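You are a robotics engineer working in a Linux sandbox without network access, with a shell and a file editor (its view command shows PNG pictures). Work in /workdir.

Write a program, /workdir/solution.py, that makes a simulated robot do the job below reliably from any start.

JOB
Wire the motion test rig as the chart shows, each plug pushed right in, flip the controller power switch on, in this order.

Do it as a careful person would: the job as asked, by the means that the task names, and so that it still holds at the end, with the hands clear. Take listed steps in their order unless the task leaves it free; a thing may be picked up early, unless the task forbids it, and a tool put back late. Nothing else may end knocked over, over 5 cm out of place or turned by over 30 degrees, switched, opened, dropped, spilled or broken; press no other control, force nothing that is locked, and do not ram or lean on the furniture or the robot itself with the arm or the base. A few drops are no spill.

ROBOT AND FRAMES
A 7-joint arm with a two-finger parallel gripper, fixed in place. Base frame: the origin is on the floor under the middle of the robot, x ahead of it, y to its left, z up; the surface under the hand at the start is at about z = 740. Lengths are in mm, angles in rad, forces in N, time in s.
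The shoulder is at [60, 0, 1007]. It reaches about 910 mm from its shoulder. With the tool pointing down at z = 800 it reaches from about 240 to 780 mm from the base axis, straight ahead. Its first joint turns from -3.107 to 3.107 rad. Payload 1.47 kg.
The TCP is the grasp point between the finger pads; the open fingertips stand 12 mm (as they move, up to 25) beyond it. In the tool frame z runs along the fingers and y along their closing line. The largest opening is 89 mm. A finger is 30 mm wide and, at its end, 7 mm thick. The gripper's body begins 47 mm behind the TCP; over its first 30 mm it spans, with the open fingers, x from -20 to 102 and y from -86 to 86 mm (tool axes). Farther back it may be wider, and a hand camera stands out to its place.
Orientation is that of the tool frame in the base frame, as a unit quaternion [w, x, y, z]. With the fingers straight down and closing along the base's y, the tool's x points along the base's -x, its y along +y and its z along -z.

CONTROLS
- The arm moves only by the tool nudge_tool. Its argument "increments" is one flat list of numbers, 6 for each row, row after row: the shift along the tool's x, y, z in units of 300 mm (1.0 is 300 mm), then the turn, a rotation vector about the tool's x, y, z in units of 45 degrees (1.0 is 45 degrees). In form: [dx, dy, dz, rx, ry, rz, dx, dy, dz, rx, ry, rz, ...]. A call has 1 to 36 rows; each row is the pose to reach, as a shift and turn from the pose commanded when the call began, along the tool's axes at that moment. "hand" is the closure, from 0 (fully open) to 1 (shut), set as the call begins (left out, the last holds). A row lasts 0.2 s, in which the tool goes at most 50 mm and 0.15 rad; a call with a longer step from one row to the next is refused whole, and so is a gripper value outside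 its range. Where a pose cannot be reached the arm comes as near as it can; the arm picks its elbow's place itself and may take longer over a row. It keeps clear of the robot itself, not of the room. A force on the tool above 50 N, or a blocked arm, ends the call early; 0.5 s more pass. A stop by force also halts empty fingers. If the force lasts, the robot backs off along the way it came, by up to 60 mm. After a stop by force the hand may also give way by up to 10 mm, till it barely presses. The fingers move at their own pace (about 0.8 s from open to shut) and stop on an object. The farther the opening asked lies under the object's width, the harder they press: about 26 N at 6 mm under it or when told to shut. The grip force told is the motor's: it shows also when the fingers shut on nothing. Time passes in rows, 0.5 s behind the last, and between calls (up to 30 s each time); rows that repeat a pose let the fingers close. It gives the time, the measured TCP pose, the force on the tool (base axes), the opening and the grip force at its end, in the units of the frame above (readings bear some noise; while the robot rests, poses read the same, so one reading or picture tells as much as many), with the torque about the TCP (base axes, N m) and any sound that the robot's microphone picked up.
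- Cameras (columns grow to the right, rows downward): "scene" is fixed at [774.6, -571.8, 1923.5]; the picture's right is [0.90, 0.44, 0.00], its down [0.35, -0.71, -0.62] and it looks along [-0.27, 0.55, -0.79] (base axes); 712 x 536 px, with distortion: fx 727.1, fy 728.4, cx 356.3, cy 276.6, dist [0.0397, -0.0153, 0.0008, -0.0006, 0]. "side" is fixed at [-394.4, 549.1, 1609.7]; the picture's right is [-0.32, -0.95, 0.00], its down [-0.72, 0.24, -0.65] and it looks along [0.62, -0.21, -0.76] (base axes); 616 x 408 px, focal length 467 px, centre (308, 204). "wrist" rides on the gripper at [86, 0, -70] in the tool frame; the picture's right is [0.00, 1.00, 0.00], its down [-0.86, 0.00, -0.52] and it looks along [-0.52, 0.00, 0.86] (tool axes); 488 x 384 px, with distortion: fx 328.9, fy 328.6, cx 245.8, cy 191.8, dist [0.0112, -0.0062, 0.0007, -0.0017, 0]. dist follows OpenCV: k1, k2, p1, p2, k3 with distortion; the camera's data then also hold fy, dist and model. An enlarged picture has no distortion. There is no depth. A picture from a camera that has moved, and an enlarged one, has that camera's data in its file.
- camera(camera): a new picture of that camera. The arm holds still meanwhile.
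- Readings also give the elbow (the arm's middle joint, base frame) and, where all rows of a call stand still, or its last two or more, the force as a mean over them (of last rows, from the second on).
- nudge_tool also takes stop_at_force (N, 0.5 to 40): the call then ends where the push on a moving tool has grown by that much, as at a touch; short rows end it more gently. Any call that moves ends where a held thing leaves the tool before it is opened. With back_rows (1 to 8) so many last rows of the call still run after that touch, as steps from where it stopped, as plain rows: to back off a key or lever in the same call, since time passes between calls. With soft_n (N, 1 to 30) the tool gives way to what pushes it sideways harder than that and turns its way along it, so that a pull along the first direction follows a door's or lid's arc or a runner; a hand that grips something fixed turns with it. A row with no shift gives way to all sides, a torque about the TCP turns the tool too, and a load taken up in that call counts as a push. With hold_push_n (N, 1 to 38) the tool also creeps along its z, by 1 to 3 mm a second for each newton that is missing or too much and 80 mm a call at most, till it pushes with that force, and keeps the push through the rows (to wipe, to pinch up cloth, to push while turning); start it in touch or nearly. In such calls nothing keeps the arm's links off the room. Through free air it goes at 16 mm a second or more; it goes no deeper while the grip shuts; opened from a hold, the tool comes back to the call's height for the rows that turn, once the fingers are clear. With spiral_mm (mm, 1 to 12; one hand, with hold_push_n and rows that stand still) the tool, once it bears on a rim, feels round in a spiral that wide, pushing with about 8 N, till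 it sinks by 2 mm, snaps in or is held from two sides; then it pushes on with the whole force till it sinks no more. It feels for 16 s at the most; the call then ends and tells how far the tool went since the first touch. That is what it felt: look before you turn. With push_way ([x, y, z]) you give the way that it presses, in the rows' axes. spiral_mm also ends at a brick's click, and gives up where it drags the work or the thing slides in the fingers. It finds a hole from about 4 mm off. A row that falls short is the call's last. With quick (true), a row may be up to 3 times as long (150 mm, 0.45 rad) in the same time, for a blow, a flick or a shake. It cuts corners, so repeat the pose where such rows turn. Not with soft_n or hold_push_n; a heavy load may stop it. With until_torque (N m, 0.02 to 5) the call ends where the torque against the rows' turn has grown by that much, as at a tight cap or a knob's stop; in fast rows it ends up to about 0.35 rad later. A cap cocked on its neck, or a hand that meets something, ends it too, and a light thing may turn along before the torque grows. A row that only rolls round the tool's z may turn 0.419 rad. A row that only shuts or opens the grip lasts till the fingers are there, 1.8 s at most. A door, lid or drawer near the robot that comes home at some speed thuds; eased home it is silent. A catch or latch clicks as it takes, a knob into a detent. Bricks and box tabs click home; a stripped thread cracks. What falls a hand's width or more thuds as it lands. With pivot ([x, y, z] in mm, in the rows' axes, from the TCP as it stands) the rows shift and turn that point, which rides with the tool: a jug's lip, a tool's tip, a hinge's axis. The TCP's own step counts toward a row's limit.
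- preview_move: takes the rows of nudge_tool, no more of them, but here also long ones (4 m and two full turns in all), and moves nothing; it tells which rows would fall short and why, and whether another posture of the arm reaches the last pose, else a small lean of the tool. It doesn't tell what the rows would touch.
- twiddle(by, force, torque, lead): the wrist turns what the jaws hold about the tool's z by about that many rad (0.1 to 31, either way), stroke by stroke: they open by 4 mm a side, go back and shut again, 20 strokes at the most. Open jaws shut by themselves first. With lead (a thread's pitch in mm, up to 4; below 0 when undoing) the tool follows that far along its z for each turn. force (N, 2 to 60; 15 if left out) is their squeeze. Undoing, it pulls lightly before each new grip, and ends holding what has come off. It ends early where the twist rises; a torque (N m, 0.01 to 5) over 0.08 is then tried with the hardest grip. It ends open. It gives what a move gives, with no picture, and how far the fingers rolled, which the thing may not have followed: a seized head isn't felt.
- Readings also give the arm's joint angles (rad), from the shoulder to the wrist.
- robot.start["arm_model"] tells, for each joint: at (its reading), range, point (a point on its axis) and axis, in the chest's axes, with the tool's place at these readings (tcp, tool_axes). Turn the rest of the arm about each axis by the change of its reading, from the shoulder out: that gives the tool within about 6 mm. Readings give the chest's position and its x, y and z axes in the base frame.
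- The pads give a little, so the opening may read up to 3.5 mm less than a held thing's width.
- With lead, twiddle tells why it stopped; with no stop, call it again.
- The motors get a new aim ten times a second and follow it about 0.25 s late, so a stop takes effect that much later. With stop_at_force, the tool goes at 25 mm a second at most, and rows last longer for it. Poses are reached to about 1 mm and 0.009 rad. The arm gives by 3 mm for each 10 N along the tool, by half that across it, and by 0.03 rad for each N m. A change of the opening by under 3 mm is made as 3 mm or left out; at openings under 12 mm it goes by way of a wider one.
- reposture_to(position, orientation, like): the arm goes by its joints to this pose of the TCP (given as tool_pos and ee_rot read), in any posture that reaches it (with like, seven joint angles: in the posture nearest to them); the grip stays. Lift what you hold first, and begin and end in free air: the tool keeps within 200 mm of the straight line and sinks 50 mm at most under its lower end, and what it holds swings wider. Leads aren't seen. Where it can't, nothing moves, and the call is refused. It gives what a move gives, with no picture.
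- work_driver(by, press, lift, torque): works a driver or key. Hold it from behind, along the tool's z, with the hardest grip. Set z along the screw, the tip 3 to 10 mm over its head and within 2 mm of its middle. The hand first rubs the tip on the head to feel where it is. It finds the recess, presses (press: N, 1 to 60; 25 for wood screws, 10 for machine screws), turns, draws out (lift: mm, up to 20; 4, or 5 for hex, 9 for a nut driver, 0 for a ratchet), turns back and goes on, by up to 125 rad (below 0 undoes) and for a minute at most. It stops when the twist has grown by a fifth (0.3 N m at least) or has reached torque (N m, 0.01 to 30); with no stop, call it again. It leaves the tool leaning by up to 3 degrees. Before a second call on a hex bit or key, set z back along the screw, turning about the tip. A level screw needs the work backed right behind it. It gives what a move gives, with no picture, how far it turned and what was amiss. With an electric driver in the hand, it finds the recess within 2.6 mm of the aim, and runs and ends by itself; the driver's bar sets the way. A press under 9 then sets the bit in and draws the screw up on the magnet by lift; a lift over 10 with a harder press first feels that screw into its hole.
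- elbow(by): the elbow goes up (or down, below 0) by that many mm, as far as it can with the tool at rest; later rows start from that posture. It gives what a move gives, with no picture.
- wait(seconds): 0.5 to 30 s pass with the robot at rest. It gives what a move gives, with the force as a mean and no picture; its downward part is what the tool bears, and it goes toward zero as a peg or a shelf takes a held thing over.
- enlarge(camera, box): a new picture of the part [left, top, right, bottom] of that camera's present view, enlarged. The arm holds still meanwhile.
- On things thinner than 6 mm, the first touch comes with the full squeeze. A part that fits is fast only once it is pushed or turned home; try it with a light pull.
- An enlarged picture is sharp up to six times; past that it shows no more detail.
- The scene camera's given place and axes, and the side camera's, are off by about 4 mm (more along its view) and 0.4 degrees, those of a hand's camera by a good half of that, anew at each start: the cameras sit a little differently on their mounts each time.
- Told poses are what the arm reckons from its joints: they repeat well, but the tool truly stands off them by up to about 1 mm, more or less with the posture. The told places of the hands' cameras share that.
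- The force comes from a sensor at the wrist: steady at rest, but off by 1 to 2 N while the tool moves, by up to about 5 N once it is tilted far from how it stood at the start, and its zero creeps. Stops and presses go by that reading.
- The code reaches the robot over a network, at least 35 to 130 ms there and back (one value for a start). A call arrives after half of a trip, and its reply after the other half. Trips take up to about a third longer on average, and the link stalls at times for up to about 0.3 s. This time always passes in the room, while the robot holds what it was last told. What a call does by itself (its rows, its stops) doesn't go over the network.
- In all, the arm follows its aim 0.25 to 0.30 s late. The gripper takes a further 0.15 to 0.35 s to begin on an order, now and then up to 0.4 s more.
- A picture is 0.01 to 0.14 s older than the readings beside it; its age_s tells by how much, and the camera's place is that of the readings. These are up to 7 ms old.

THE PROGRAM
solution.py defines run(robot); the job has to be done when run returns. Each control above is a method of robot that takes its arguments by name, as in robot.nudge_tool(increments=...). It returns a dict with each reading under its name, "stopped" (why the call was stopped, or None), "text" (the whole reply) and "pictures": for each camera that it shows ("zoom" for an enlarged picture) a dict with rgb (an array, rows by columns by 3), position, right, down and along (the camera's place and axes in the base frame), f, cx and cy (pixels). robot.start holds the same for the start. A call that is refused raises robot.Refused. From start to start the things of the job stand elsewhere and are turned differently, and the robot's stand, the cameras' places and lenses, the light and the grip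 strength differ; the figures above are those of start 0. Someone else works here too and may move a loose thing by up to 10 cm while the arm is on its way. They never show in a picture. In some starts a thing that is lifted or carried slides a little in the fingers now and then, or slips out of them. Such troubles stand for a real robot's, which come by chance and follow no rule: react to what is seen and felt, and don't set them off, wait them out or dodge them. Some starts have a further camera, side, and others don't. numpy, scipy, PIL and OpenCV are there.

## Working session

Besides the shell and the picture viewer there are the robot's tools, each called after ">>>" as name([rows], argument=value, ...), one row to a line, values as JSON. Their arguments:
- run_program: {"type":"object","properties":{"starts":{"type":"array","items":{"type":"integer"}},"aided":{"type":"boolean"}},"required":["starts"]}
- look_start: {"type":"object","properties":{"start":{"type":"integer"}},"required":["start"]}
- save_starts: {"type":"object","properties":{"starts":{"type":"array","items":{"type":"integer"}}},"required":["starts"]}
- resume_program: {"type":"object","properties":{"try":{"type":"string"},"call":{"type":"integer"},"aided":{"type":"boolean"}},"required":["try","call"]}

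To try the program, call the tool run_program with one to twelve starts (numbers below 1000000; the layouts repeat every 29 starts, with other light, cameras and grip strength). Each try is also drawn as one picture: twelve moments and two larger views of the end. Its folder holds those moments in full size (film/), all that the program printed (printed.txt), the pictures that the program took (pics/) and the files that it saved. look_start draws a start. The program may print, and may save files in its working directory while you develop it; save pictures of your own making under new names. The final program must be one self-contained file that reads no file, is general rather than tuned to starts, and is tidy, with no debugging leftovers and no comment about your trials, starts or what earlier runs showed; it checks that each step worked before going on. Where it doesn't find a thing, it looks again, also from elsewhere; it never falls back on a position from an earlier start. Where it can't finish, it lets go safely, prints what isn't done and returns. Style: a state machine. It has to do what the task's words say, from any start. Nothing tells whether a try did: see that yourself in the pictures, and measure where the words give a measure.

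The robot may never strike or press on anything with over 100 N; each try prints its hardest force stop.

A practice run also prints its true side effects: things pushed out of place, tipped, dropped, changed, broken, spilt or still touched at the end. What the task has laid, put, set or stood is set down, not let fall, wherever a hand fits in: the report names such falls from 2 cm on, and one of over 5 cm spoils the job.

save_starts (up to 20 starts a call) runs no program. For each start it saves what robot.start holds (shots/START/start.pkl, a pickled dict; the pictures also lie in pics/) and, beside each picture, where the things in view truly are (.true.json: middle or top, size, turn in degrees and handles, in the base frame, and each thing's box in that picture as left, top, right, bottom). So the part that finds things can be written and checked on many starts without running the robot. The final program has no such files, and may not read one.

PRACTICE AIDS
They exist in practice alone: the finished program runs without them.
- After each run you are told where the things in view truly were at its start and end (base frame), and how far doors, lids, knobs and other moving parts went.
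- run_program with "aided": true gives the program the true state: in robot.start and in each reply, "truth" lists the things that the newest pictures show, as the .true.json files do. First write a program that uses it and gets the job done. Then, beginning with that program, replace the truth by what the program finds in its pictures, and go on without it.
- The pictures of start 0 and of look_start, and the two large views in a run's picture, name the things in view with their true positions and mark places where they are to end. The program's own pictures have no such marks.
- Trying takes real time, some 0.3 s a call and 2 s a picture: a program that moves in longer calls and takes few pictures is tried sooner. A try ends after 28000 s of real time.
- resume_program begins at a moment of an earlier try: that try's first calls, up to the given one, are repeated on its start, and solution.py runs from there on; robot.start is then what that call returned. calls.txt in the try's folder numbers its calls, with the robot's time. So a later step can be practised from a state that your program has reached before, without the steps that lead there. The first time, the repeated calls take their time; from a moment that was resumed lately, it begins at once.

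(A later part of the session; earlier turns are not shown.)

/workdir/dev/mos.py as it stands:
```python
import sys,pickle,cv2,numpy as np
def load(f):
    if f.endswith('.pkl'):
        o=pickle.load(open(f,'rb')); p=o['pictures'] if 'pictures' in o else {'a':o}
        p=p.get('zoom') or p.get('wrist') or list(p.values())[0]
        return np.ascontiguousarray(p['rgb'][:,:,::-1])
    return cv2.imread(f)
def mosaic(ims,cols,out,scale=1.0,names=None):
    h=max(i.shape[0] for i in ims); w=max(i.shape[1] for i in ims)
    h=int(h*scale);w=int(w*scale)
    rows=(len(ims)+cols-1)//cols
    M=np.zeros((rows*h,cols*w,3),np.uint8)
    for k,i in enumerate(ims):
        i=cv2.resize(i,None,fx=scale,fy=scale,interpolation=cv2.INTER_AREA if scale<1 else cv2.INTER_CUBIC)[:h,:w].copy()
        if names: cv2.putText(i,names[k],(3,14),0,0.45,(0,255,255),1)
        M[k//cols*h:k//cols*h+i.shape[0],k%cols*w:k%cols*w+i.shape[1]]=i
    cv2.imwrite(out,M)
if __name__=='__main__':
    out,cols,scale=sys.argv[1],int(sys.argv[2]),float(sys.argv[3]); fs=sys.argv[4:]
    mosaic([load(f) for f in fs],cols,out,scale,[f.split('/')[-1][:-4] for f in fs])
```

View /workdir/view/a.png

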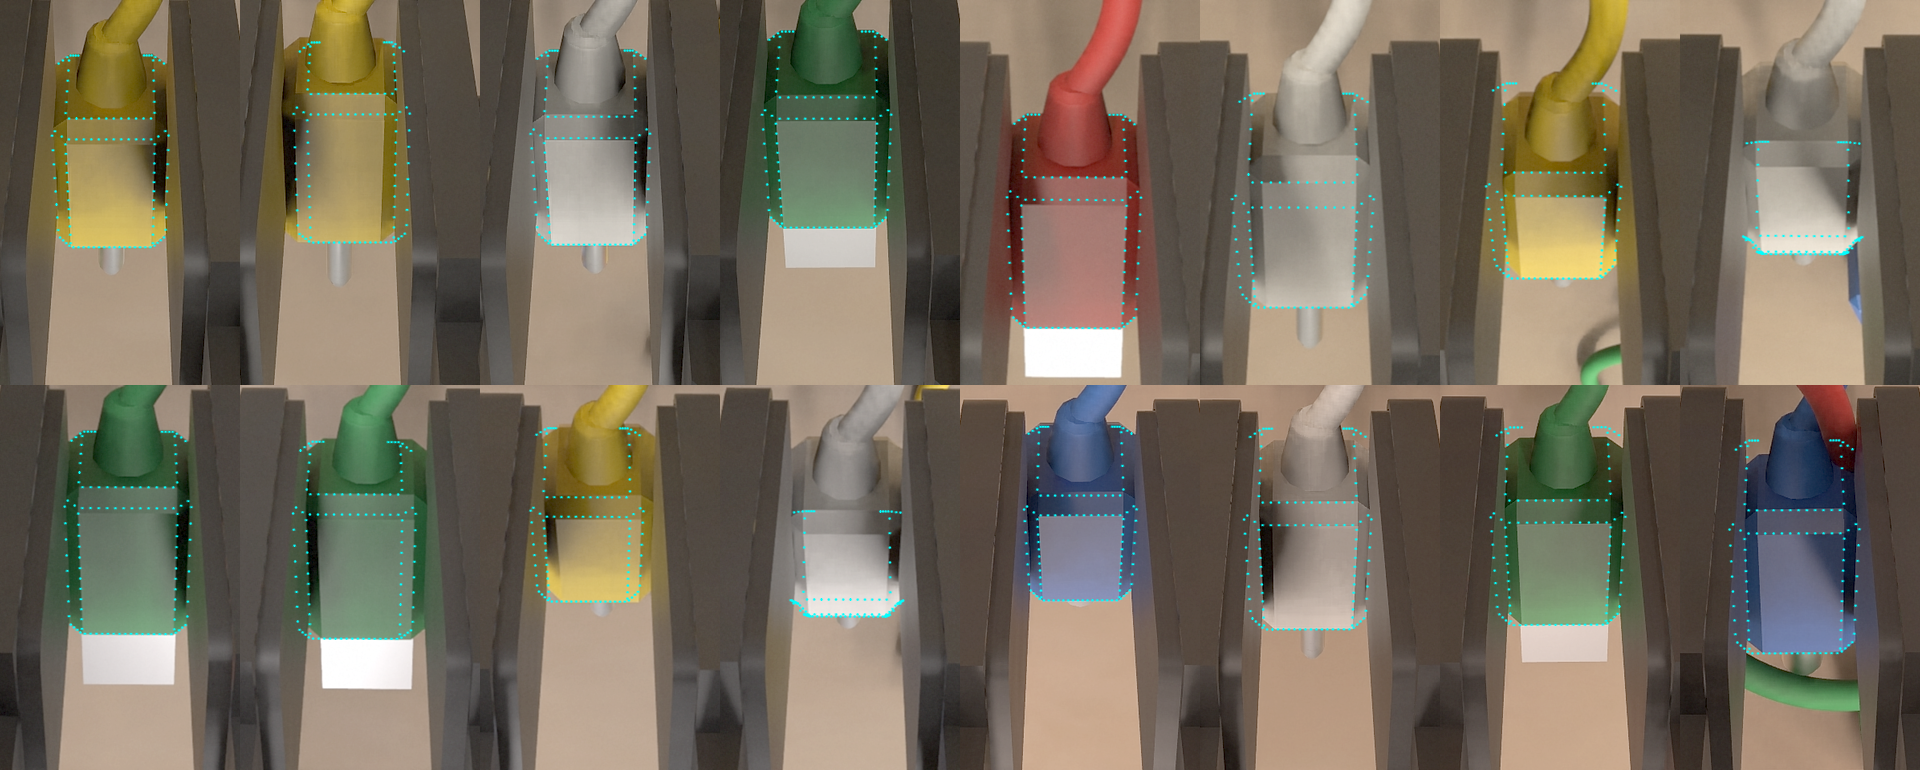

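```bash
cd /workdir; ls; wc -l src/*.py dev/*.py; cat src/00_head.py src/05_job.py src/10_geom.py src/20_arm.py
```

```text
dev
pics
runs
shots
solution.py
src
start0
view
   18 src/00_head.py
   21 src/05_job.py
  148 src/10_geom.py
  111 src/20_arm.py
   94 src/30_vision.py
  127 src/40_rig.py
  181 src/50_plugs.py
   38 dev/base.py
   26 dev/c1.py
   14 dev/c2.py
   15 dev/c3.py
   50 dev/col1.py
   24 dev/ex1.py
   29 dev/ex2.py
   30 dev/ex3.py
   53 dev/ex4.py
   18 dev/k1.py
   32 dev/kin.py
   26 dev/lib.py
   23 dev/m1.py
   20 dev/mos.py
   17 dev/p1.py
   26 dev/r1.py
 1141 total
"""Wire the motion test rig as its chart shows, then switch the controller on.

Lengths are in mm, angles in rad, forces in N.  Rig coordinates are (u, v, z):
u runs to the left along the row of sockets, v into the rig, z is the height.
"""
import itertools
from dataclasses import dataclass, field

import cv2
import numpy as np
from scipy import ndimage
from scipy.optimize import least_squares, minimize
from scipy.spatial import ConvexHull, cKDTree
from scipy.spatial.transform import Rotation

UP = np.array([0.0, 0.0, 1.0])
TABLE_Z = 740.0

# The chart: each lead joins a controller socket and a device.  The numbers say
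# about where those sockets lie along the rig, measured from the power switch.
CHART = {
    "red": (("controller X", 168), ("X motor", 342)),
    "green": (("controller Y", 124), ("Y motor", 254)),
    "blue": (("controller FAN", 80), ("fan", -88)),
    "white": (("controller STOP", 36), ("end stop", -163)),
    "yellow": (("controller PROBE", -8), ("bed probe", -233)),
}
HOUSINGS = {"red": 342, "green": 254, "blue": -88, "purple": -233}
SOCKET_Z = TABLE_Z + 38.0
PLATE_HALF = (12.0, 10.0)


# A plug's own frame: x toward the tip, origin in the middle of the body's front face.
PLUG_WIDTH = {"red": 15.0, "green": 15.0, "blue": 14.0, "white": 14.0, "yellow": 14.0}
TIP_LENGTH = {"red": 14.0, "green": 14.0, "blue": 10.0, "white": 15.0, "yellow": 15.0}
SQUARE_TIPPED = ("red", "green")
PLUG_LENGTH, PLUG_HEIGHT, PLUG_CHAMFER, SLEEVE_LENGTH = 24.0, 14.0, 1.7, 8.0
LYING_Z = TABLE_Z + PLUG_HEIGHT / 2


# ---------------------------------------------------------------- geometry

def unit(v):
    v = np.asarray(v, float)
    return v / np.linalg.norm(v)


def wrap(angle):
    return (angle + np.pi) % (2 * np.pi) - np.pi


def level(heading):
    return np.array([np.cos(heading), np.sin(heading), 0.0])


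def turn(axis, angle):
    x, y, z = axis
    k = np.array([[0, -z, y], [z, 0, -x], [-y, x, 0]])
    return np.eye(3) + np.sin(angle) * k + (1 - np.cos(angle)) * k @ k


def rotvec(matrix):
    return Rotation.from_matrix(matrix).as_rotvec()


def at_height(point, z):
    return np.array([point[0], point[1], z], float)


def tool_axes(heading, pitch=0.0, roll=0.0):
    """Fingers down, camera looking along heading.  Pitch swings the fingertips
    forward; roll, about the heading, swings them to the left."""
    ahead, left = level(heading), level(heading + np.pi / 2)
    return turn(ahead, roll) @ turn(left, -pitch) @ np.column_stack([-ahead, left, -UP])


def pose_of(reply):
    w, x, y, z = reply["ee_rot"]
    return np.array(reply["tool_pos"], float), Rotation.from_quat([x, y, z, w]).as_matrix()


class View:
    """A picture with its camera's place, axes and lens."""

    def __init__(self, data):
        self.rgb = np.ascontiguousarray(data["rgb"], np.uint8)
        self.origin = np.array(data["position"], float)
        self.axes = np.array([unit(data[k]) for k in ("right", "down", "along")])
        self.focal = np.array([data["f"], data.get("fy", data["f"])], float)
        self.centre = np.array([data["cx"], data["cy"]], float)
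        self.dist = np.array(data.get("dist", np.zeros(5)), float)
        self.size = np.array(self.rgb.shape[1::-1])

    def _distort(self, n):
        k1, k2, p1, p2, k3 = self.dist[:5]
        x, y = n[..., 0], n[..., 1]
        r2 = np.minimum(x * x + y * y, 2.0)
        gain = 1 + r2 * (k1 + r2 * (k2 + r2 * k3))
        return np.stack([x * gain + 2 * p1 * x * y + p2 * (r2 + 2 * x * x),
                         y * gain + p1 * (r2 + 2 * y * y) + 2 * p2 * x * y], -1)

    def project(self, points):
        """Pixel coordinates in which whole numbers are the pixels' middles."""
        c = (np.asarray(points, float) - self.origin) @ self.axes.T
        n = c[..., :2] / np.maximum(c[..., 2:], 1.0)
        return (self._distort(n) if self.dist.any() else n) * self.focal + self.centre - 0.5

    def rays(self, pixels):
        seen = (np.asarray(pixels, float) + 0.5 - self.centre) / self.focal
        n = seen.copy()
        for _ in range(5):
            n += seen - self._distort(n)
        return n @ self.axes[:2] + self.axes[2]

    def on_level(self, pixels, z):
        rays = self.rays(pixels)
        return self.origin + rays * (z - self.origin[2]) / np.minimum(rays[..., 2:], -1e-3)

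    def shows(self, points, border=0):
        px = self.project(points)
        return ((px >= border) & (px <= self.size - 1 - border)).all(-1)

    def sample(self, image, points):
        """The image's values at the projections of a 2-D array of points."""
        px = self.project(points).astype(np.float32)
        return cv2.remap(image, px[..., 0], px[..., 1], cv2.INTER_LINEAR, borderValue=0)


class Kinematics:
    """The arm's joints, from the model told at the start."""

    def __init__(self, start):
        model, chest = start["arm_model"], np.array(start["chest position"])
        axes = np.array(start["chest axes"], float)
        self.rest = np.array(model["at"])
        self.limits = np.array(model["range"])
        self.points = np.array(model["point"]) @ axes + chest
        self.axes = np.array([unit(a) for a in model["axis"]]) @ axes
        self.tcp = np.array(model["tcp"]) @ axes + chest
        self.tool = (np.array(model["tool_axes"]) @ axes).T
        self.shoulder = self.points[1]

    def forward(self, joints):
        rot, shift, points, axes = np.eye(3), np.zeros(3), [], []
        for point, axis, angle in zip(self.points, self.axes, joints - self.rest):
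            points.append(rot @ point + shift)
            axes.append(rot @ axis)
            step = turn(axis, angle)
            shift = shift + rot @ (point - step @ point)
            rot = rot @ step
        return rot @ self.tcp + shift, rot @ self.tool, np.array(points), np.array(axes)

    def solve(self, position, axes, guess, margin=0.08):
        """Joint angles near guess for this pose, or None."""
        low, high = self.limits[:, 0] + margin, self.limits[:, 1] - margin
        low[3] = 0.6    # keeps the elbow bent
        joints = np.clip(guess, low, high)
        for _ in range(40):
            tcp, tool, points, spins = self.forward(joints)
            error = np.r_[position - tcp, 300 * rotvec(axes @ tool.T)]
            if np.linalg.norm(error) < 0.3:
                return joints
            jacobian = np.vstack([np.cross(spins, tcp - points).T, 300 * spins.T])
            free = np.ones(7, bool)
            for _ in range(3):
                j = jacobian * free
                step = j.T @ np.linalg.solve(j @ j.T + 25 * np.eye(6), error)
                stuck = ((joints <= low) & (step < 0)) | ((joints >= high) & (step > 0))
                if not stuck.any():
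                    break
                free &= ~stuck
            joints = np.clip(joints + step * min(1, 0.3 / (np.abs(step).max() + 1e-9)), low, high)
        return None

    def azimuth(self, position):
        return np.arctan2(position[1] - self.shoulder[1], position[0] - self.shoulder[0])

    def posture(self, position, axes, side=None):
        """An elbow-up posture for this pose, or None.  With the camera facing
        outward the last joint is near an end of its range; side (+1 or -1)
        picks that end."""
        azimuth = self.azimuth(position)
        spin = wrap(azimuth - np.arctan2(axes[1, 0], axes[0, 0]))
        if side is not None and spin * side < -np.pi / 2:
            spin += 2 * np.pi * side
        return self.solve(position, axes, np.array([azimuth, 0.4, 0, 1.7, 0, 0.9, spin]))


# --------------------------------------------------------------------- arm

FULL_OPENING = 89.0
CAMERA_AT = np.array([86.0, 0.0, -70.0])    # tool frame
MAX_ROWS = 36


class Arm:
    """Moves in base coordinates, and pictures from the hand's camera."""

    def __init__(self, robot):
        self.robot = robot
        self.kin = Kinematics(robot.start)
        self.reply = robot.start
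        self.position, self.axes = pose_of(robot.start)    # as commanded
        self.mount = np.zeros(6)    # the camera's shift and turn on its mount, tool frame
        self.lens = View(robot.start["pictures"]["wrist"])

    @property
    def joints(self):
        return np.array(self.reply["joint angles"], float)

    @property
    def opening(self):
        return self.reply["gripper_width"]

    @property
    def force(self):
        return np.array(self.reply["ft_force"], float)

    def measured(self):
        return pose_of(self.reply)

    def resync(self):
        self.position, self.axes = self.measured()

    def send(self, poses, **options):
        """One call through these poses; True unless it was stopped."""
        rows = [np.r_[(p - self.position) @ self.axes / 300, rotvec(self.axes.T @ a) / (np.pi / 4)]
                for p, a in poses]
        self.reply = self.robot.nudge_tool(increments=np.ravel(rows).tolist(), **options)
        if self.reply["stopped"]:
            self.resync()
            return False
        self.position, self.axes = poses[-1]
        return True

    def follow(self, path, step=40.0, swing=0.13, **options):
        """Straight lines through the poses of path; True unless stopped."""
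        poses, (p0, a0) = [], (self.position, self.axes)
        for p1, a1 in path:
            spin = rotvec(a0.T @ a1)
            count = int(max(np.linalg.norm(p1 - p0) / step, np.linalg.norm(spin) / swing)) + 1
            poses += [(p0 + (p1 - p0) * k, a0 @ Rotation.from_rotvec(spin * k).as_matrix())
                      for k in np.arange(1, count + 1) / count]
            p0, a0 = p1, a1
        return all(self.send(poses[i:i + MAX_ROWS], **options) for i in range(0, len(poses), MAX_ROWS))

    def move(self, position, axes=None, **options):
        return self.follow([(np.array(position, float), self.axes if axes is None else axes)], **options)

    def settle(self, within=0.6):
        """In free air, take out what the tool stands off the commanded pose."""
        goal = self.position, self.axes
        for attempt in range(4):
            position, axes = self.measured()
            off = np.linalg.norm(goal[0] - position), np.linalg.norm(rotvec(axes.T @ goal[1]))
            if off[0] < within and off[1] < 0.012:
                return True
            if attempt == 3 or off[0] > 15 or off[1] > 0.12:
                break
            self.resync()
            if not self.move(*goal):
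                return False
        return off[0] < 2.0 and off[1] < 0.03

    def set_opening(self, width):
        return self.send([(self.position, self.axes)], hand=float(np.clip(1 - width / FULL_OPENING, 0, 1)))

    def reposture(self, position, axes, joints):
        x, y, z, w = Rotation.from_matrix(axes).as_quat().tolist()
        try:
            self.reply = self.robot.reposture_to(position=position.tolist(), orientation=[w, x, y, z],
                                                 like=joints.tolist())
        except self.robot.Refused:
            return False
        self.resync()
        return not self.reply["stopped"]

    def _mounted(self, view):
        axes = self.measured()[1]
        view.origin = view.origin + axes @ self.mount[:3]
        view.axes = view.axes @ Rotation.from_rotvec(axes @ self.mount[3:]).as_matrix().T
        view.tool = self.measured()
        view.opening = self.opening
        return view

    def look(self):
        return self._mounted(View(self.robot.camera(camera="wrist")["pictures"]["wrist"]))

    def look_closely(self, point, zoom):
        """An enlarged picture around a point."""
        position, axes = self.measured()
        start_position, start_axes = pose_of(self.robot.start)
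        middle = self.lens.project(start_position + start_axes @ ((point - position) @ axes))
        half = self.lens.size / (2 * zoom)
        middle = np.clip(middle, half, self.lens.size - half)
        box = [int(round(v)) for v in np.r_[middle - half, middle + half]]
        return self._mounted(View(self.robot.enlarge(camera="wrist", box=box)["pictures"]["zoom"]))
```

```bash
cd /workdir; cat src/30_vision.py src/40_rig.py
```

```text
# ------------------------------------------------------------------ vision

def table_colour(view):
    """The table's brown as this picture renders it."""
    px = view.rgb[::3, ::3].reshape(-1, 3).astype(np.float32) + 1
    red, blue = np.log(px[:, 0] / px[:, 1]), np.log(px[:, 2] / px[:, 1])
    brown = (red > 0.1) & (red < 0.45) & (blue < -0.16) & (blue > -0.55) & (px[:, 1] > 45)
    return np.median(px[brown], 0) if brown.sum() > 200 else np.array([125.0, 100.0, 76.0])


def colour_maps(view):
    """For each colour, how far each pixel has it: 0 for the table, 1 for a plug."""
    rgb = cv2.GaussianBlur(view.rgb.astype(np.float32), (0, 0), 0.6) + 3
    ratio = np.log(rgb / (table_colour(view) + 3)).astype(np.float32)
    a, b, light = ratio[..., 0] - ratio[..., 1], ratio[..., 2] - ratio[..., 1], ratio.max(-1)

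    def ramp(x, low, high):
        return np.clip((x - low) / (high - low), 0, 1)

    lit = ramp(light, -1.1, -0.8)
    return {
        "red": ramp(a, 0.15, 0.6) * ramp(a - b, 0.05, 0.3) * ramp(b, -0.5, -0.3) * lit,
        "green": ramp(-a, 0.3, 0.7) * ramp(b, 0.15, 0.0) * lit,
        "blue": ramp(b - a, 0.55, 1.1) * ramp(b, 0.2, 0.4) * ramp(-a, 0.15, 0.35) * lit,
        "yellow": ramp(-b, 0.15, 0.6) * ramp(np.abs(a), 0.4, 0.25) * ramp(light, -0.6, -0.3),
        "white": (ramp(ratio[..., 2], 0.25, 0.7) * ramp(ratio[..., 0], -0.05, 0.2) * ramp(-a, 0.03, 0.09)
                  * ramp(np.hypot(a + 0.17, b - 0.2), 0.3, 0.2)),
        "purple": ramp(b, 0.4, 0.7) * ramp(a, -0.1, 0.05) * lit,
        "table": ramp(np.hypot(a, b), 0.16, 0.09) * ramp(light, -0.9, -0.6) * ramp(light, 0.5, 0.35),
    }


def pixel_normals(view, points, along, outward):
    """Where edge points show, and unit vectors across their edges."""
    px = view.project(points)
    tangent = view.project(points + along) - px
    normals = tangent[:, ::-1] * [1, -1] / np.linalg.norm(tangent, axis=1, keepdims=True)
    flip = np.sign(((view.project(points + outward) - px) * normals).sum(1, keepdims=True))
    return px, normals * np.where(flip == 0, 1, flip)


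def strongest_rise(image, px, normals, reach):
    """Distance along each normal to where the image rises fastest, and that slope."""
    steps = np.arange(-reach, reach + 0.01, 0.25)
    line = (px[:, None] + steps[:, None] * normals[:, None]).astype(np.float32)
    profile = cv2.remap(image, line[..., 0], line[..., 1], cv2.INTER_CUBIC, borderMode=cv2.BORDER_REPLICATE)
    slope = ndimage.gaussian_filter1d(profile, 3.0, axis=1, order=1, mode="nearest") * 4
    best, rows = np.clip(slope.argmax(1), 1, len(steps) - 2), np.arange(len(px))
    before, peak, after = (slope[rows, best + k] for k in (-1, 0, 1))
    shift = np.clip(0.5 * (before - after) / np.minimum(before - 2 * peak + after, -1e-9), -1, 1)
    return steps[best] + 0.25 * shift, peak


def finger_outline(opening):
    """Points on the outline of the fully open fingers, with the directions
    along and out of their edges, in the tool frame."""
    edges = []
    for s in (-1, 1):
        inner, outer = s * opening / 2, s * (opening / 2 + 7.35)
        for start, end, out in (
                ([10, inner, 11.7], [-10, inner, 11.7], [0, -s, 0]),
                ([-14.85, inner, 7], [-14.85, inner, -10], [0, -s, 0]),
                ([15, outer, 8], [15, outer, -1], [0, s, 0]),
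                ([14.7, inner + 3.5 * s, 11.5], [14.7, inner + 6 * s, 11.5], [1, 0, 1])):
            edges += [(p, unit(np.subtract(end, start)), out) for p in np.linspace(start, end, 12)]
    return [np.array(column, float) for column in zip(*edges)]


def fit_mount(views):
    """The wrist camera's true place on the hand, from the open fingers in these pictures."""
    view = views[0]
    image = np.max([v.rgb.astype(np.float32).mean(-1) for v in views], 0)
    position, axes = view.tool
    points, along, outward = (x @ axes.T for x in finger_outline(view.opening))
    camera = position + axes @ CAMERA_AT

    def apparent(mount):
        spin = Rotation.from_rotvec(axes @ mount[3:]).as_matrix()
        return (position + points - camera - axes @ mount[:3]) @ spin + camera

    mount = np.zeros(6)
    for reach in (18, 5, 3):
        px, normals = pixel_normals(view, apparent(mount), along, outward)
        offset, slope = strongest_rise(image, px, normals, reach)
        seen, weight = px + offset[:, None] * normals, np.clip(slope / 12, 0, 1) ** 2

        def residuals(m):
            misfit = ((view.project(apparent(m)) - seen) * normals).sum(1)
            return np.r_[weight * misfit, m[:3] / 6, m[3:] / 0.004]

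        mount = least_squares(residuals, mount, loss="soft_l1", f_scale=0.5, x_scale=[1] * 3 + [0.01] * 3).x
    return mount


# --------------------------------------------------------------------- rig

@dataclass
class Rig:
    origin: np.ndarray      # on the floor, under the sockets' face, level with the switch
    heading: float          # into the face
    sockets: dict = field(default_factory=dict)

    @property
    def axes(self):
        return np.array([level(self.heading + np.pi / 2), level(self.heading), UP])

    def local(self, points):
        return (np.asarray(points, float) - self.origin) @ self.axes.T

    def world(self, points):
        return self.origin + np.asarray(points, float) @ self.axes


def housings_in(view):
    """Middles of the coloured blobs that are about as big as a device."""
    maps, found = colour_maps(view), []
    for colour in HOUSINGS:
        mask = (maps[colour] > 0.4).astype(np.uint8)
        depth = cv2.distanceTransform(cv2.morphologyEx(mask, cv2.MORPH_CLOSE, np.ones((3, 3))), cv2.DIST_L2, 3)
        count, labels, stats, middles = cv2.connectedComponentsWithStats((depth > 1.5).astype(np.uint8))
        for k in np.flatnonzero(stats[1:, cv2.CC_STAT_AREA] > 40) + 1:
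            point = view.on_level(middles[k], SOCKET_Z)
            scale = (point - view.origin) @ view.axes[2] / view.focal[0]
            if (np.hypot(*point[:2]) < 1100 and 900 < stats[k, cv2.CC_STAT_AREA] * scale ** 2 < 9000
                    and depth[labels == k].max() * scale > 9):
                found.append((colour, point))
    return found


def locate_rig(views):
    """A first idea of the rig's place, from the row of coloured devices."""
    blobs = [blob for view in views for blob in housings_in(view)]
    best, best_score = None, 0
    for (c0, p0), (c1, p1) in itertools.permutations(blobs, 2):
        span = HOUSINGS[c1] - HOUSINGS[c0]
        if span < 300 or abs(np.linalg.norm(p1 - p0) - span) > 50:
            continue
        left = unit(p1 - p0)
        zero = (p0 + p1 - left * (HOUSINGS[c0] + HOUSINGS[c1])) / 2
        agree = [(c, p) for c, p in blobs if np.linalg.norm(zero + left * HOUSINGS[c] - p) < 40]
        colours = len({c for c, _ in agree})
        if colours >= 3 and np.cross(zero, left)[2] > 0 and 100 * colours + len(agree) > best_score:
            best, best_score = agree, 100 * colours + len(agree)
    if best is None:
        return None
    left, zero = np.polyfit([HOUSINGS[c] for c, _ in best], [p for _, p in best], 1)
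    heading = np.arctan2(left[1], left[0]) - np.pi / 2
    return Rig(at_height(zero - 18 * level(heading), 0), heading)


def trace_plate(view, image, middle, rig):
    """The middle of a socket's white plate from its four edges, or None."""
    left = rig.axes[0]
    spread = np.linspace(-0.75, 0.75, 7)[:, None]
    offsets, along, inward = [], [], []
    for across, run, (half, length) in ((left, UP, PLATE_HALF), (UP, left, PLATE_HALF[::-1])):
        for s in (-1, 1):
            offsets.append(s * half * across + spread * length * run)
            along.append(np.tile(run, (len(spread), 1)))
            inward.append(np.tile(-s * across, (len(spread), 1)))
    offsets, along, inward = map(np.vstack, (offsets, along, inward))
    for reach in (3.5, 2.0):
        px, normals = pixel_normals(view, middle + offsets, along, inward)
        rise, slope = strongest_rise(image, px, normals, reach)
        design = np.column_stack([normals, np.abs(inward[:, 2]), 1 - np.abs(inward[:, 2])])
        fit = np.linalg.lstsq(design, rise, rcond=None)[0]
        middle = view.on_level(view.project(middle) + fit[:2], SOCKET_Z)
    if np.std(rise - design @ fit) > 0.35 or np.abs(fit[2:]).max() > 1.2 or slope.min() < 2:
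        return None
    return middle


def plates_in(view, rig):
    """Middles of the socket plates that show whole in this picture."""
    image = view.rgb.min(-1).astype(np.float32)
    u, z = np.meshgrid(np.arange(-340.0, 440.0), np.arange(-45.0, 45.0))
    face = rig.world(np.stack([u, np.zeros_like(u), SOCKET_Z + z], -1))
    flat = view.sample(image, face)
    tu, tz = np.abs(np.meshgrid(np.arange(-17, 18), np.arange(-13, 14)))
    plate = (tu <= PLATE_HALF[0]) & (tz <= PLATE_HALF[1])
    match = np.max([cv2.matchTemplate(flat, cv2.GaussianBlur((plate & ~hole).astype(np.float32), (0, 0), 1.0),
                                      cv2.TM_CCOEFF_NORMED)
                    for hole in (np.hypot(tu, tz) < 3.5, (tu < 7) & (tz < 6))], 0)
    found = []
    for row, column in np.argwhere((match > 0.6) & (match == ndimage.maximum_filter(match, 21))):
        point = face[row + 13, column + 17]
        if view.shows(point, 25):
            middle = trace_plate(view, image, view.on_level(view.project(point), SOCKET_Z), rig)
            if middle is not None:
                found.append(middle)
    return found


def measure_rig(views, rough):
    """The rig with those of its sockets that these pictures show, or None."""
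    seen = [(point, view) for view in views for point in plates_in(view, rough)]
    if len(seen) < 5:
        return None
    local = rough.local([point for point, _ in seen])
    slope = np.median([(a[1] - b[1]) / (a[0] - b[0]) for a, b in itertools.combinations(local, 2)
                       if abs(a[0] - b[0]) > 60] or [0.0])
    depth = np.median(local[:, 1] - slope * local[:, 0])
    in_row = np.abs(local[:, 1] - slope * local[:, 0] - depth) < 4
    if np.ptp(local[in_row, 0]) > 100:
        slope, depth = np.polyfit(local[in_row, 0], local[in_row, 1], 1)
    rig = Rig(rough.world([0, depth, 0]), rough.heading - np.arctan(slope))
    seen = [item for item, keep in zip(seen, in_row) if keep]
    us = rig.local([point for point, _ in seen])[:, 0]
    controller = np.array([ends[0][1] for ends in CHART.values()])
    shifts = np.arange(-40, 40, 0.5)
    misfit = [np.minimum(np.abs(controller[:, None] + s - us).min(1), 6).sum() for s in shifts]
    shift = shifts[np.argmin(misfit)]
    rig.origin, us = rig.world([shift, 0, 0]), us - shift
    for number, (name, about) in enumerate(end for ends in CHART.values() for end in ends):
        near = [seen[k] for k in np.flatnonzero(np.abs(us - about) < (20 if number % 2 else 5))]
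        if near:
            weights = [np.linalg.norm(point - view.origin) ** -6 for point, view in near]
            rig.sockets[name] = np.average([point for point, _ in near], 0, weights)
    return rig
```

```bash
cd /workdir; cat src/50_plugs.py dev/lib.py dev/col1.py dev/p1.py
```

```text
# ------------------------------------------------------------------- plugs

@dataclass
class Plug:
    """A plug lying on the table."""
    colour: str
    face: np.ndarray
    heading: float
    score: float

    @property
    def middle(self):
        return self.face - level(self.heading) * PLUG_LENGTH / 2


def plug_corners(width, height=PLUG_HEIGHT):
    half = np.array([PLUG_LENGTH, width, height]) / 2
    return np.array([(half - PLUG_CHAMFER * (1 - keep)) * signs - [half[0], 0, 0]
                     for signs in itertools.product((-1, 1), repeat=3) for keep in np.eye(3)])


def plug_outline(view, colour, face, axes, count=40):
    """Points of the body that make its outline in this picture, their pixels,
    and the outward normals there."""
    corners = face + plug_corners(PLUG_WIDTH[colour]) @ axes.T
    px = view.project(corners)
    ring = ConvexHull(px).vertices
    ring = np.r_[ring, ring[0]]
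    sides = np.diff(px[ring], axis=0)
    lengths = np.linalg.norm(sides, axis=1)
    run = np.r_[0, np.cumsum(lengths)]
    at = (np.arange(count) + 0.5) / count * run[-1]
    points = np.column_stack([np.interp(at, run, corners[ring, k]) for k in range(3)])
    normals = (sides[:, ::-1] * [1, -1] / lengths[:, None])[np.searchsorted(run, at) - 1]
    return points, view.project(points), normals


def values_at(image, px):
    px = np.asarray(px, np.float32)
    flat = px.reshape(-1, px.shape[-2], 2)
    return cv2.remap(image, flat[..., 0], flat[..., 1], cv2.INTER_LINEAR).reshape(px.shape[:-1] + image.shape[2:])


def plug_likeness(view, mask, colour, face, axes, shifts):
    """How well the colour mask shows a plug with its sleeve and no cord at its
    tip, for each shift in pixels."""
    points, px, normals = plug_outline(view, colour, face, axes)
    scale = view.focal[0] / ((face - view.origin) @ view.axes[2])
    local = (points - face) @ axes
    clear = (local[:, 0] > 4 - PLUG_LENGTH) | (np.abs(local[:, 1]) > 6)

    def mean(pixels):
        return values_at(mask, pixels + shifts[:, None]).mean(1)

    def on_axis(*xs):
        return view.project(face + np.outer(xs, axes[:, 0]))

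    body = np.minimum(mean(px - 2.2 * scale * normals), mean(on_axis(-6, -12, -18)))
    around = mean((px + 2.6 * scale * normals)[clear])
    rear = -PLUG_LENGTH - SLEEVE_LENGTH
    return body - around + 0.3 * (mean(on_axis(rear + 2, rear, rear - 2)) - mean(on_axis(8, 10, 12, 17)))


def fit_outline(view, mask, colour, face, heading, free):
    """Move the plug so that its outline meets the mask's edge.  free weighs
    the ways it may go: ahead, sideways and turning."""
    for reach in (3.0, 1.5, 1.2):
        axes = turn(UP, heading)
        points, px, normals = plug_outline(view, colour, face, axes, 64)
        scale = view.focal[0] / ((face - view.origin) @ view.axes[2])
        offset, slope = strongest_rise(mask, px, -normals, max(reach * scale, 1.5))
        weight = np.clip(slope / max(np.percentile(slope, 70), 1e-3), 0, 1) ** 2
        middle = face - axes[:, 0] * PLUG_LENGTH / 2
        ways = [axes[:, 0], axes[:, 1], np.cross(UP, points - middle) / 10]
        design = np.column_stack([((view.project(points + way) - px) * normals).sum(1) * f
                                  for way, f in zip(ways, free)] + [np.full(len(px), scale)]) / scale
        fit = least_squares(lambda x: np.r_[weight * (design @ x + offset / scale), 0.1 * x],
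                            np.zeros(4), loss="cauchy", f_scale=0.4).x
        heading += fit[2] / 10
        face = middle + axes[:, :2] @ fit[:2] + level(heading) * PLUG_LENGTH / 2
    return face, heading


def plugs_in(view, maps, colour, hidden):
    """Plugs of this colour lying on the table, outside the hidden pixels."""
    mask = np.where(hidden, 0, maps[colour]).astype(np.float32)
    ground = view.on_level(view.size / 2, LYING_Z)
    scale = view.focal[0] / np.linalg.norm(ground - view.origin)
    thick = cv2.GaussianBlur(mask, (0, 0), 4.5 * scale)
    peaks = np.argwhere((thick > 0.45) & (thick == cv2.dilate(thick, np.ones((int(8 * scale) * 2 + 1,) * 2))))
    ring = np.array([r * level(a) for r in (26, 34) for a in np.arange(0, 6.28, 0.3)])
    found = []
    for row, column in sorted(peaks, key=lambda p: -thick[p[0], p[1]])[:12]:
        middle = view.on_level([column, row], LYING_Z)
        around = (middle + ring)[view.shows(middle + ring)]
        if len(around) < 20 or values_at(maps["table"], view.project(around)).mean() < 0.25:
            continue
        step = view.focal[0] / ((middle - view.origin) @ view.axes[2])
        shifts = np.array(list(itertools.product(np.arange(-6, 6.1, 1.5) * step, repeat=2)))
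        headings = np.arange(0, 2 * np.pi, np.pi / 16)
        scores = np.array([plug_likeness(view, mask, colour, middle + level(h) * PLUG_LENGTH / 2, turn(UP, h), shifts)
                           for h in headings])
        h, s = np.unravel_index(scores.argmax(), scores.shape)
        if scores[h, s] < 0.55:
            continue
        face = view.on_level([column, row] + shifts[s], LYING_Z) + level(headings[h]) * PLUG_LENGTH / 2
        face, heading = fit_outline(view, mask, colour, face, headings[h], (1, 1, 1))
        score = plug_likeness(view, mask, colour, face, turn(UP, heading), np.zeros((1, 2)))[0]
        if score > 0.6 and view.shows(face - np.outer([-3, 34], level(heading)), 2).all():
            found.append(Plug(colour, face, wrap(heading), score))
    return found


def distinct(plugs):
    kept = []
    for plug in sorted(plugs, key=lambda p: -p.score):
        if all(np.linalg.norm(plug.middle - other.middle) > 13 for other in kept):
            kept.append(plug)
    return kept


def plug_edges(width):
    """Points on those of the body's edges that show from behind and above
    between the fingers, and the edges' directions."""
    x0, x1, c = -PLUG_LENGTH, 0.0, PLUG_CHAMFER
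    y, z = width / 2, PLUG_HEIGHT / 2
    lines = []
    for s in (-1, 1):
        inner, outer = s * (y - c), s * y
        lines += [([x0 + c, 0, z], [x0 + c, inner, z], 6), ([x0, 0, z - c], [x0, inner, z - c], 6),
                  ([x1 - c, 0, z], [x1 - c, inner, z], 8), ([x0 + c, inner, z], [x1 - c, inner, z], 12),
                  ([x0 + c, outer, z - c], [x1 - c, outer, z - c], 8),
                  ([x1 - c, inner, z], [x1 - c, outer, z - c], 4), ([x0 + c, inner, z], [x0 + c, outer, z - c], 2),
                  ([x0, inner, z - c], [x0, inner, c - z], 6), ([x0, 4 * s, c - z], [x0, inner, c - z], 4),
                  ([x0, inner, c - z], [x0 + c, outer, c - z], 3)]
    points = np.vstack([np.linspace(a, b, 2 * n + 1)[1::2] for a, b, n in lines])
    return points, np.vstack([np.tile(unit(np.subtract(b, a)), (n, 1)) for a, b, n in lines])


def held_axes(pitch):
    """A held plug's axes in the tool frame; with pitch its tip points away from the hand."""
    return np.diag([-1.0, 1.0, -1.0]) @ turn([0, 1, 0], pitch)


def fit_held(view, width, face, pitch):
    """Where the held plug sits in the tool frame, searched around the given
    place: its face, its pitch and how plainly its edges show (0 to 1)."""
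    position, axes = view.tool
    points, along = plug_edges(width)
    pivot = np.array([-PLUG_LENGTH / 2, 0, 0])
    middle = face + held_axes(pitch) @ pivot
    ray = unit((middle - CAMERA_AT) * [1, 0, 1])
    ways = np.array([np.cross(ray, [0, 1, 0]), ray, [0, 1, 0]])
    shade = np.log(view.rgb.astype(np.float32) + 12)

    def slopes(blur):
        smooth = cv2.GaussianBlur(shade, (0, 0), blur)
        return np.dstack([np.gradient(smooth, axis=1), np.gradient(smooth, axis=0)]) * blur

    def contrast(field_, shifts, tilt):
        rot = axes @ held_axes(tilt)
        world = position + axes @ middle + (points - pivot) @ rot.T
        _, normals = pixel_normals(view, world, along @ rot.T, along @ rot.T)
        g = values_at(field_, view.project(world + (shifts @ ways @ axes.T)[:, None]))
        across = np.linalg.norm(g[..., :3] * normals[:, :1] + g[..., 3:] * normals[:, 1:], axis=-1)
        return (across / (across + 0.06)).mean(1)

    coarse, fine = slopes(2.5), slopes(1.3)
    shifts = np.array(list(itertools.product(np.arange(-10, 10, 0.33), np.arange(-10, 10.1, 2), [0])))
    tilts = pitch + np.arange(-0.48, 0.49, 0.04)
    grid = np.array([contrast(coarse, shifts, tilt) for tilt in tilts])
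    best = None
    for k in np.argsort(-grid.max(1))[:4]:
        start = np.r_[shifts[grid[k].argmax()], tilts[k]]
        simplex = np.vstack([start, start + np.diag([0.2, 1.0, 0.2, 0.02])])
        fit = minimize(lambda x: -contrast(fine, x[None, :3], x[3])[0], start, method="Nelder-Mead",
                       options={"initial_simplex": simplex, "xatol": 0.005, "fatol": 1e-4})
        best = fit if best is None or fit.fun < best.fun else best
    return middle + best.x[:3] @ ways - held_axes(best.x[3]) @ pivot, best.x[3], -best.fun

import glob,pickle,sys,os
sys.path.insert(0,'/workdir/dev')
from mos import mosaic
import cv2,numpy as np
def load_src():
    g={'__name__':'sol'}
    import types
    m=types.ModuleType('sol'); sys.modules['sol']=m
    for f in sorted(glob.glob('/workdir/src/*.py')): exec(compile(open(f).read(),f,'exec'),m.__dict__)
    return m
S=load_src()
def V(d):
    v=S.View.__new__(S.View); v.__dict__.update(d); return v
def data(f):
    D=pickle.load(open(f,'rb')); return {k:(V(v) if isinstance(v,dict) and 'rgb' in v else v) for k,v in D.items()}
def bgr(v): return np.ascontiguousarray(v.rgb[:,:,::-1])
def truth_rig(T):
    sw=[t for t in T if 'switch' in t['name']][0]; ax=S.unit(sw['axis']); return S.Rig(S.at_height(sw['pivot'],0),np.arctan2(ax[1],ax[0])-np.pi/2)
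def mounted(f):
    D=data(f); m=S.fit_mount([D[k] for k in D if k[:2] in('sv','pl')])
    for v in D.values():
        if isinstance(v,S.View): R=v.tool[1]; v.origin=v.origin+R@m[:3]; v.axes=v.axes@S.Rotation.from_rotvec(R@m[3:]).as_matrix().T
    return D
def poly(im,px,col,closed=True): cv2.polylines(im,[(np.array(px)*16).astype(np.int32)],closed,col,1,cv2.LINE_AA,4)
def dots(im,px,col):
    for p in px: cv2.circle(im,tuple((p*16).astype(int)),10,col,-1,cv2.LINE_AA,4)
import pickle
def run(robot):
    a=Arm(robot); K=a.kin; D={'start':{k:v for k,v in robot.start.items()}}
    T=robot.start['truth']
    sw=[t for t in T if 'switch' in t['name']][0]
    ax=unit(sw['axis']); fw=np.array([ax[1],-ax[0],0]); piv=np.array(sw['pivot']); piv[2]=0
    phi=np.arctan2(fw[1],fw[0])
    def keep(n,v): D[n]=dict(v.__dict__); D[n]['truth']=a.reply.get('truth')
    def goto(p,R,side=None):
        q=K.posture(p,R,side)
        if q is None: print('no ik',p); return False
        if abs(q[6]-a.joints[6])>2.5:
            a.move(at_height(a.position,max(1020,a.position[2])))
            ph=at_height(p,1020); qh=K.posture(ph,R,side)
            if qh is None or not a.reposture(ph,R,qh): print('refused'); return False
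        a.move(at_height(a.position,max(p[2],a.position[2])))
        a.follow([(at_height(p,a.position[2]),R),(p,R)]); return a.settle()
    c=K.azimuth(piv+ax*50)
    for k,da in enumerate((0.6,0,-0.6)):
        az=c+da; r=min(420,(piv@fw-K.shoulder@fw-250)/max(0.75,np.cos(az-phi)))
        goto(at_height(K.shoulder+level(az)*r,1080),tool_axes(az-0.25)); keep(f'sv{k}',a.look())
    for k,u in enumerate((-170,-20,130,280)):
        p=piv+ax*u-fw*150+UP*900
        h=min(phi,K.azimuth(p)-0.1)
        goto(p,tool_axes(h,0.15),-1); keep(f'pl{k}',a.look())
    p=piv-fw*70+UP*900; goto(p,tool_axes(phi),-1); keep('sw',a.look_closely(piv+UP*815,5))
    P=[t for t in T if 'plug' in t['name']]
    rng=np.random.default_rng(int(abs(robot.start['tool_pos'][0]*10)))
    n=0
    for k in rng.permutation(10):
        t=P[k]; c=np.array(t['centre']); h=np.radians(t['yaw']+90)
        if (c-piv)@fw>-105 or np.linalg.norm((c-K.shoulder)[:2])>660 or n>=4: continue
        if any(o is not t and np.linalg.norm(c-o['centre'])<55 for o in P): continue
        n+=1
        off={'red':9,'gre':9,'blu':11}.get(t['name'][:3],8.5)
        pitch=rng.choice([0,0,0.12,0.25]); back=rng.uniform(17,22); lift=rng.uniform(2.5,5.5)
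        R=tool_axes(h,pitch)
        face=at_height(c+level(h)*off,747)
        loc=np.array([-back,0,25.3+15*np.tan(pitch)-(7-lift)/np.cos(pitch)+ (back)*np.tan(pitch)])
        g=face-R@loc
        a.move(at_height(a.position,920)); a.set_opening(28)
        if not goto(at_height(g,920),R): continue
        a.move(g+UP*80); a.settle(); keep(f'hv{k}',a.look()); keep(f'hz{k}',a.look_closely(c,2.5))
        a.move(g+UP*18); a.settle(); ok=a.move(g,step=5,stop_at_force=4); a.set_opening(0); w=a.opening; gp=a.measured()
        a.move(a.position+UP*25,step=10)
        keep(f'ih{k}',a.look_closely(a.position+a.axes@[-10,0,20],3.2)); D[f'ih{k}'].update(grasp=gp,face=face,name=t['name'],pitch=pitch)
        print(t['name'],ok,w,a.opening,round(pitch,2),a.reply['time'])
        a.move(gp[0]+UP*.5,step=8); a.set_opening(28)
    a.move(at_height(a.position,920))
    pickle.dump(D,open('data.pkl','wb'))
import sys; sys.path.insert(0,'dev')
from lib import *; import time
ims=[]
for f in sorted(glob.glob('runs/00[89]*/data.pkl')):
    D=mounted(f)
    for k in D:
        if not k.startswith('ih'): continue
        v=D[k]; col=v.name.split()[0]; gp,gR=v.grasp
        exp=(v.face-gp)@gR; exp[1]=0
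        hz=D['hz'+k[2:]]; maps=S.colour_maps(hz); P=S.plugs_in(hz,maps,col,np.zeros(hz.rgb.shape[:2],bool))
        t=D['start']['truth'][[i for i,x in enumerate(D['start']['truth']) if 'plug' in x['name']][int(k[2:])]]; h=np.radians(t['yaw']+90)
        s=[(((p.face-v.face)@S.turn(S.UP,h))[:2].round(1).tolist(),round(float(np.degrees(S.wrap(p.heading-h))),1),round(float(p.score),2)) for p in P]
        if P: exp=(P[0].face-gp)@gR; exp[1]=0
        t=time.time(); face,pitch,q=S.fit_held(v,S.PLUG_WIDTH[col],exp,v.pitch)
        print(f[9:16],k,col,s,'| held',(face-exp).round(1),round(pitch-v.pitch,3),v.pitch,round(q,2),round(time.time()-t,1))
        im=(255*(bgr(v)/255.)**0.6).astype(np.uint8); pts,_=S.plug_edges(S.PLUG_WIDTH[col]); dots(im,v.project(v.tool[0]+(face+pts@S.held_axes(pitch).T)@v.tool[1].T),(255,255,0)); ims.append(im[:,124:364])
mosaic(ims[4:20],8,'view/a.png',1)
```

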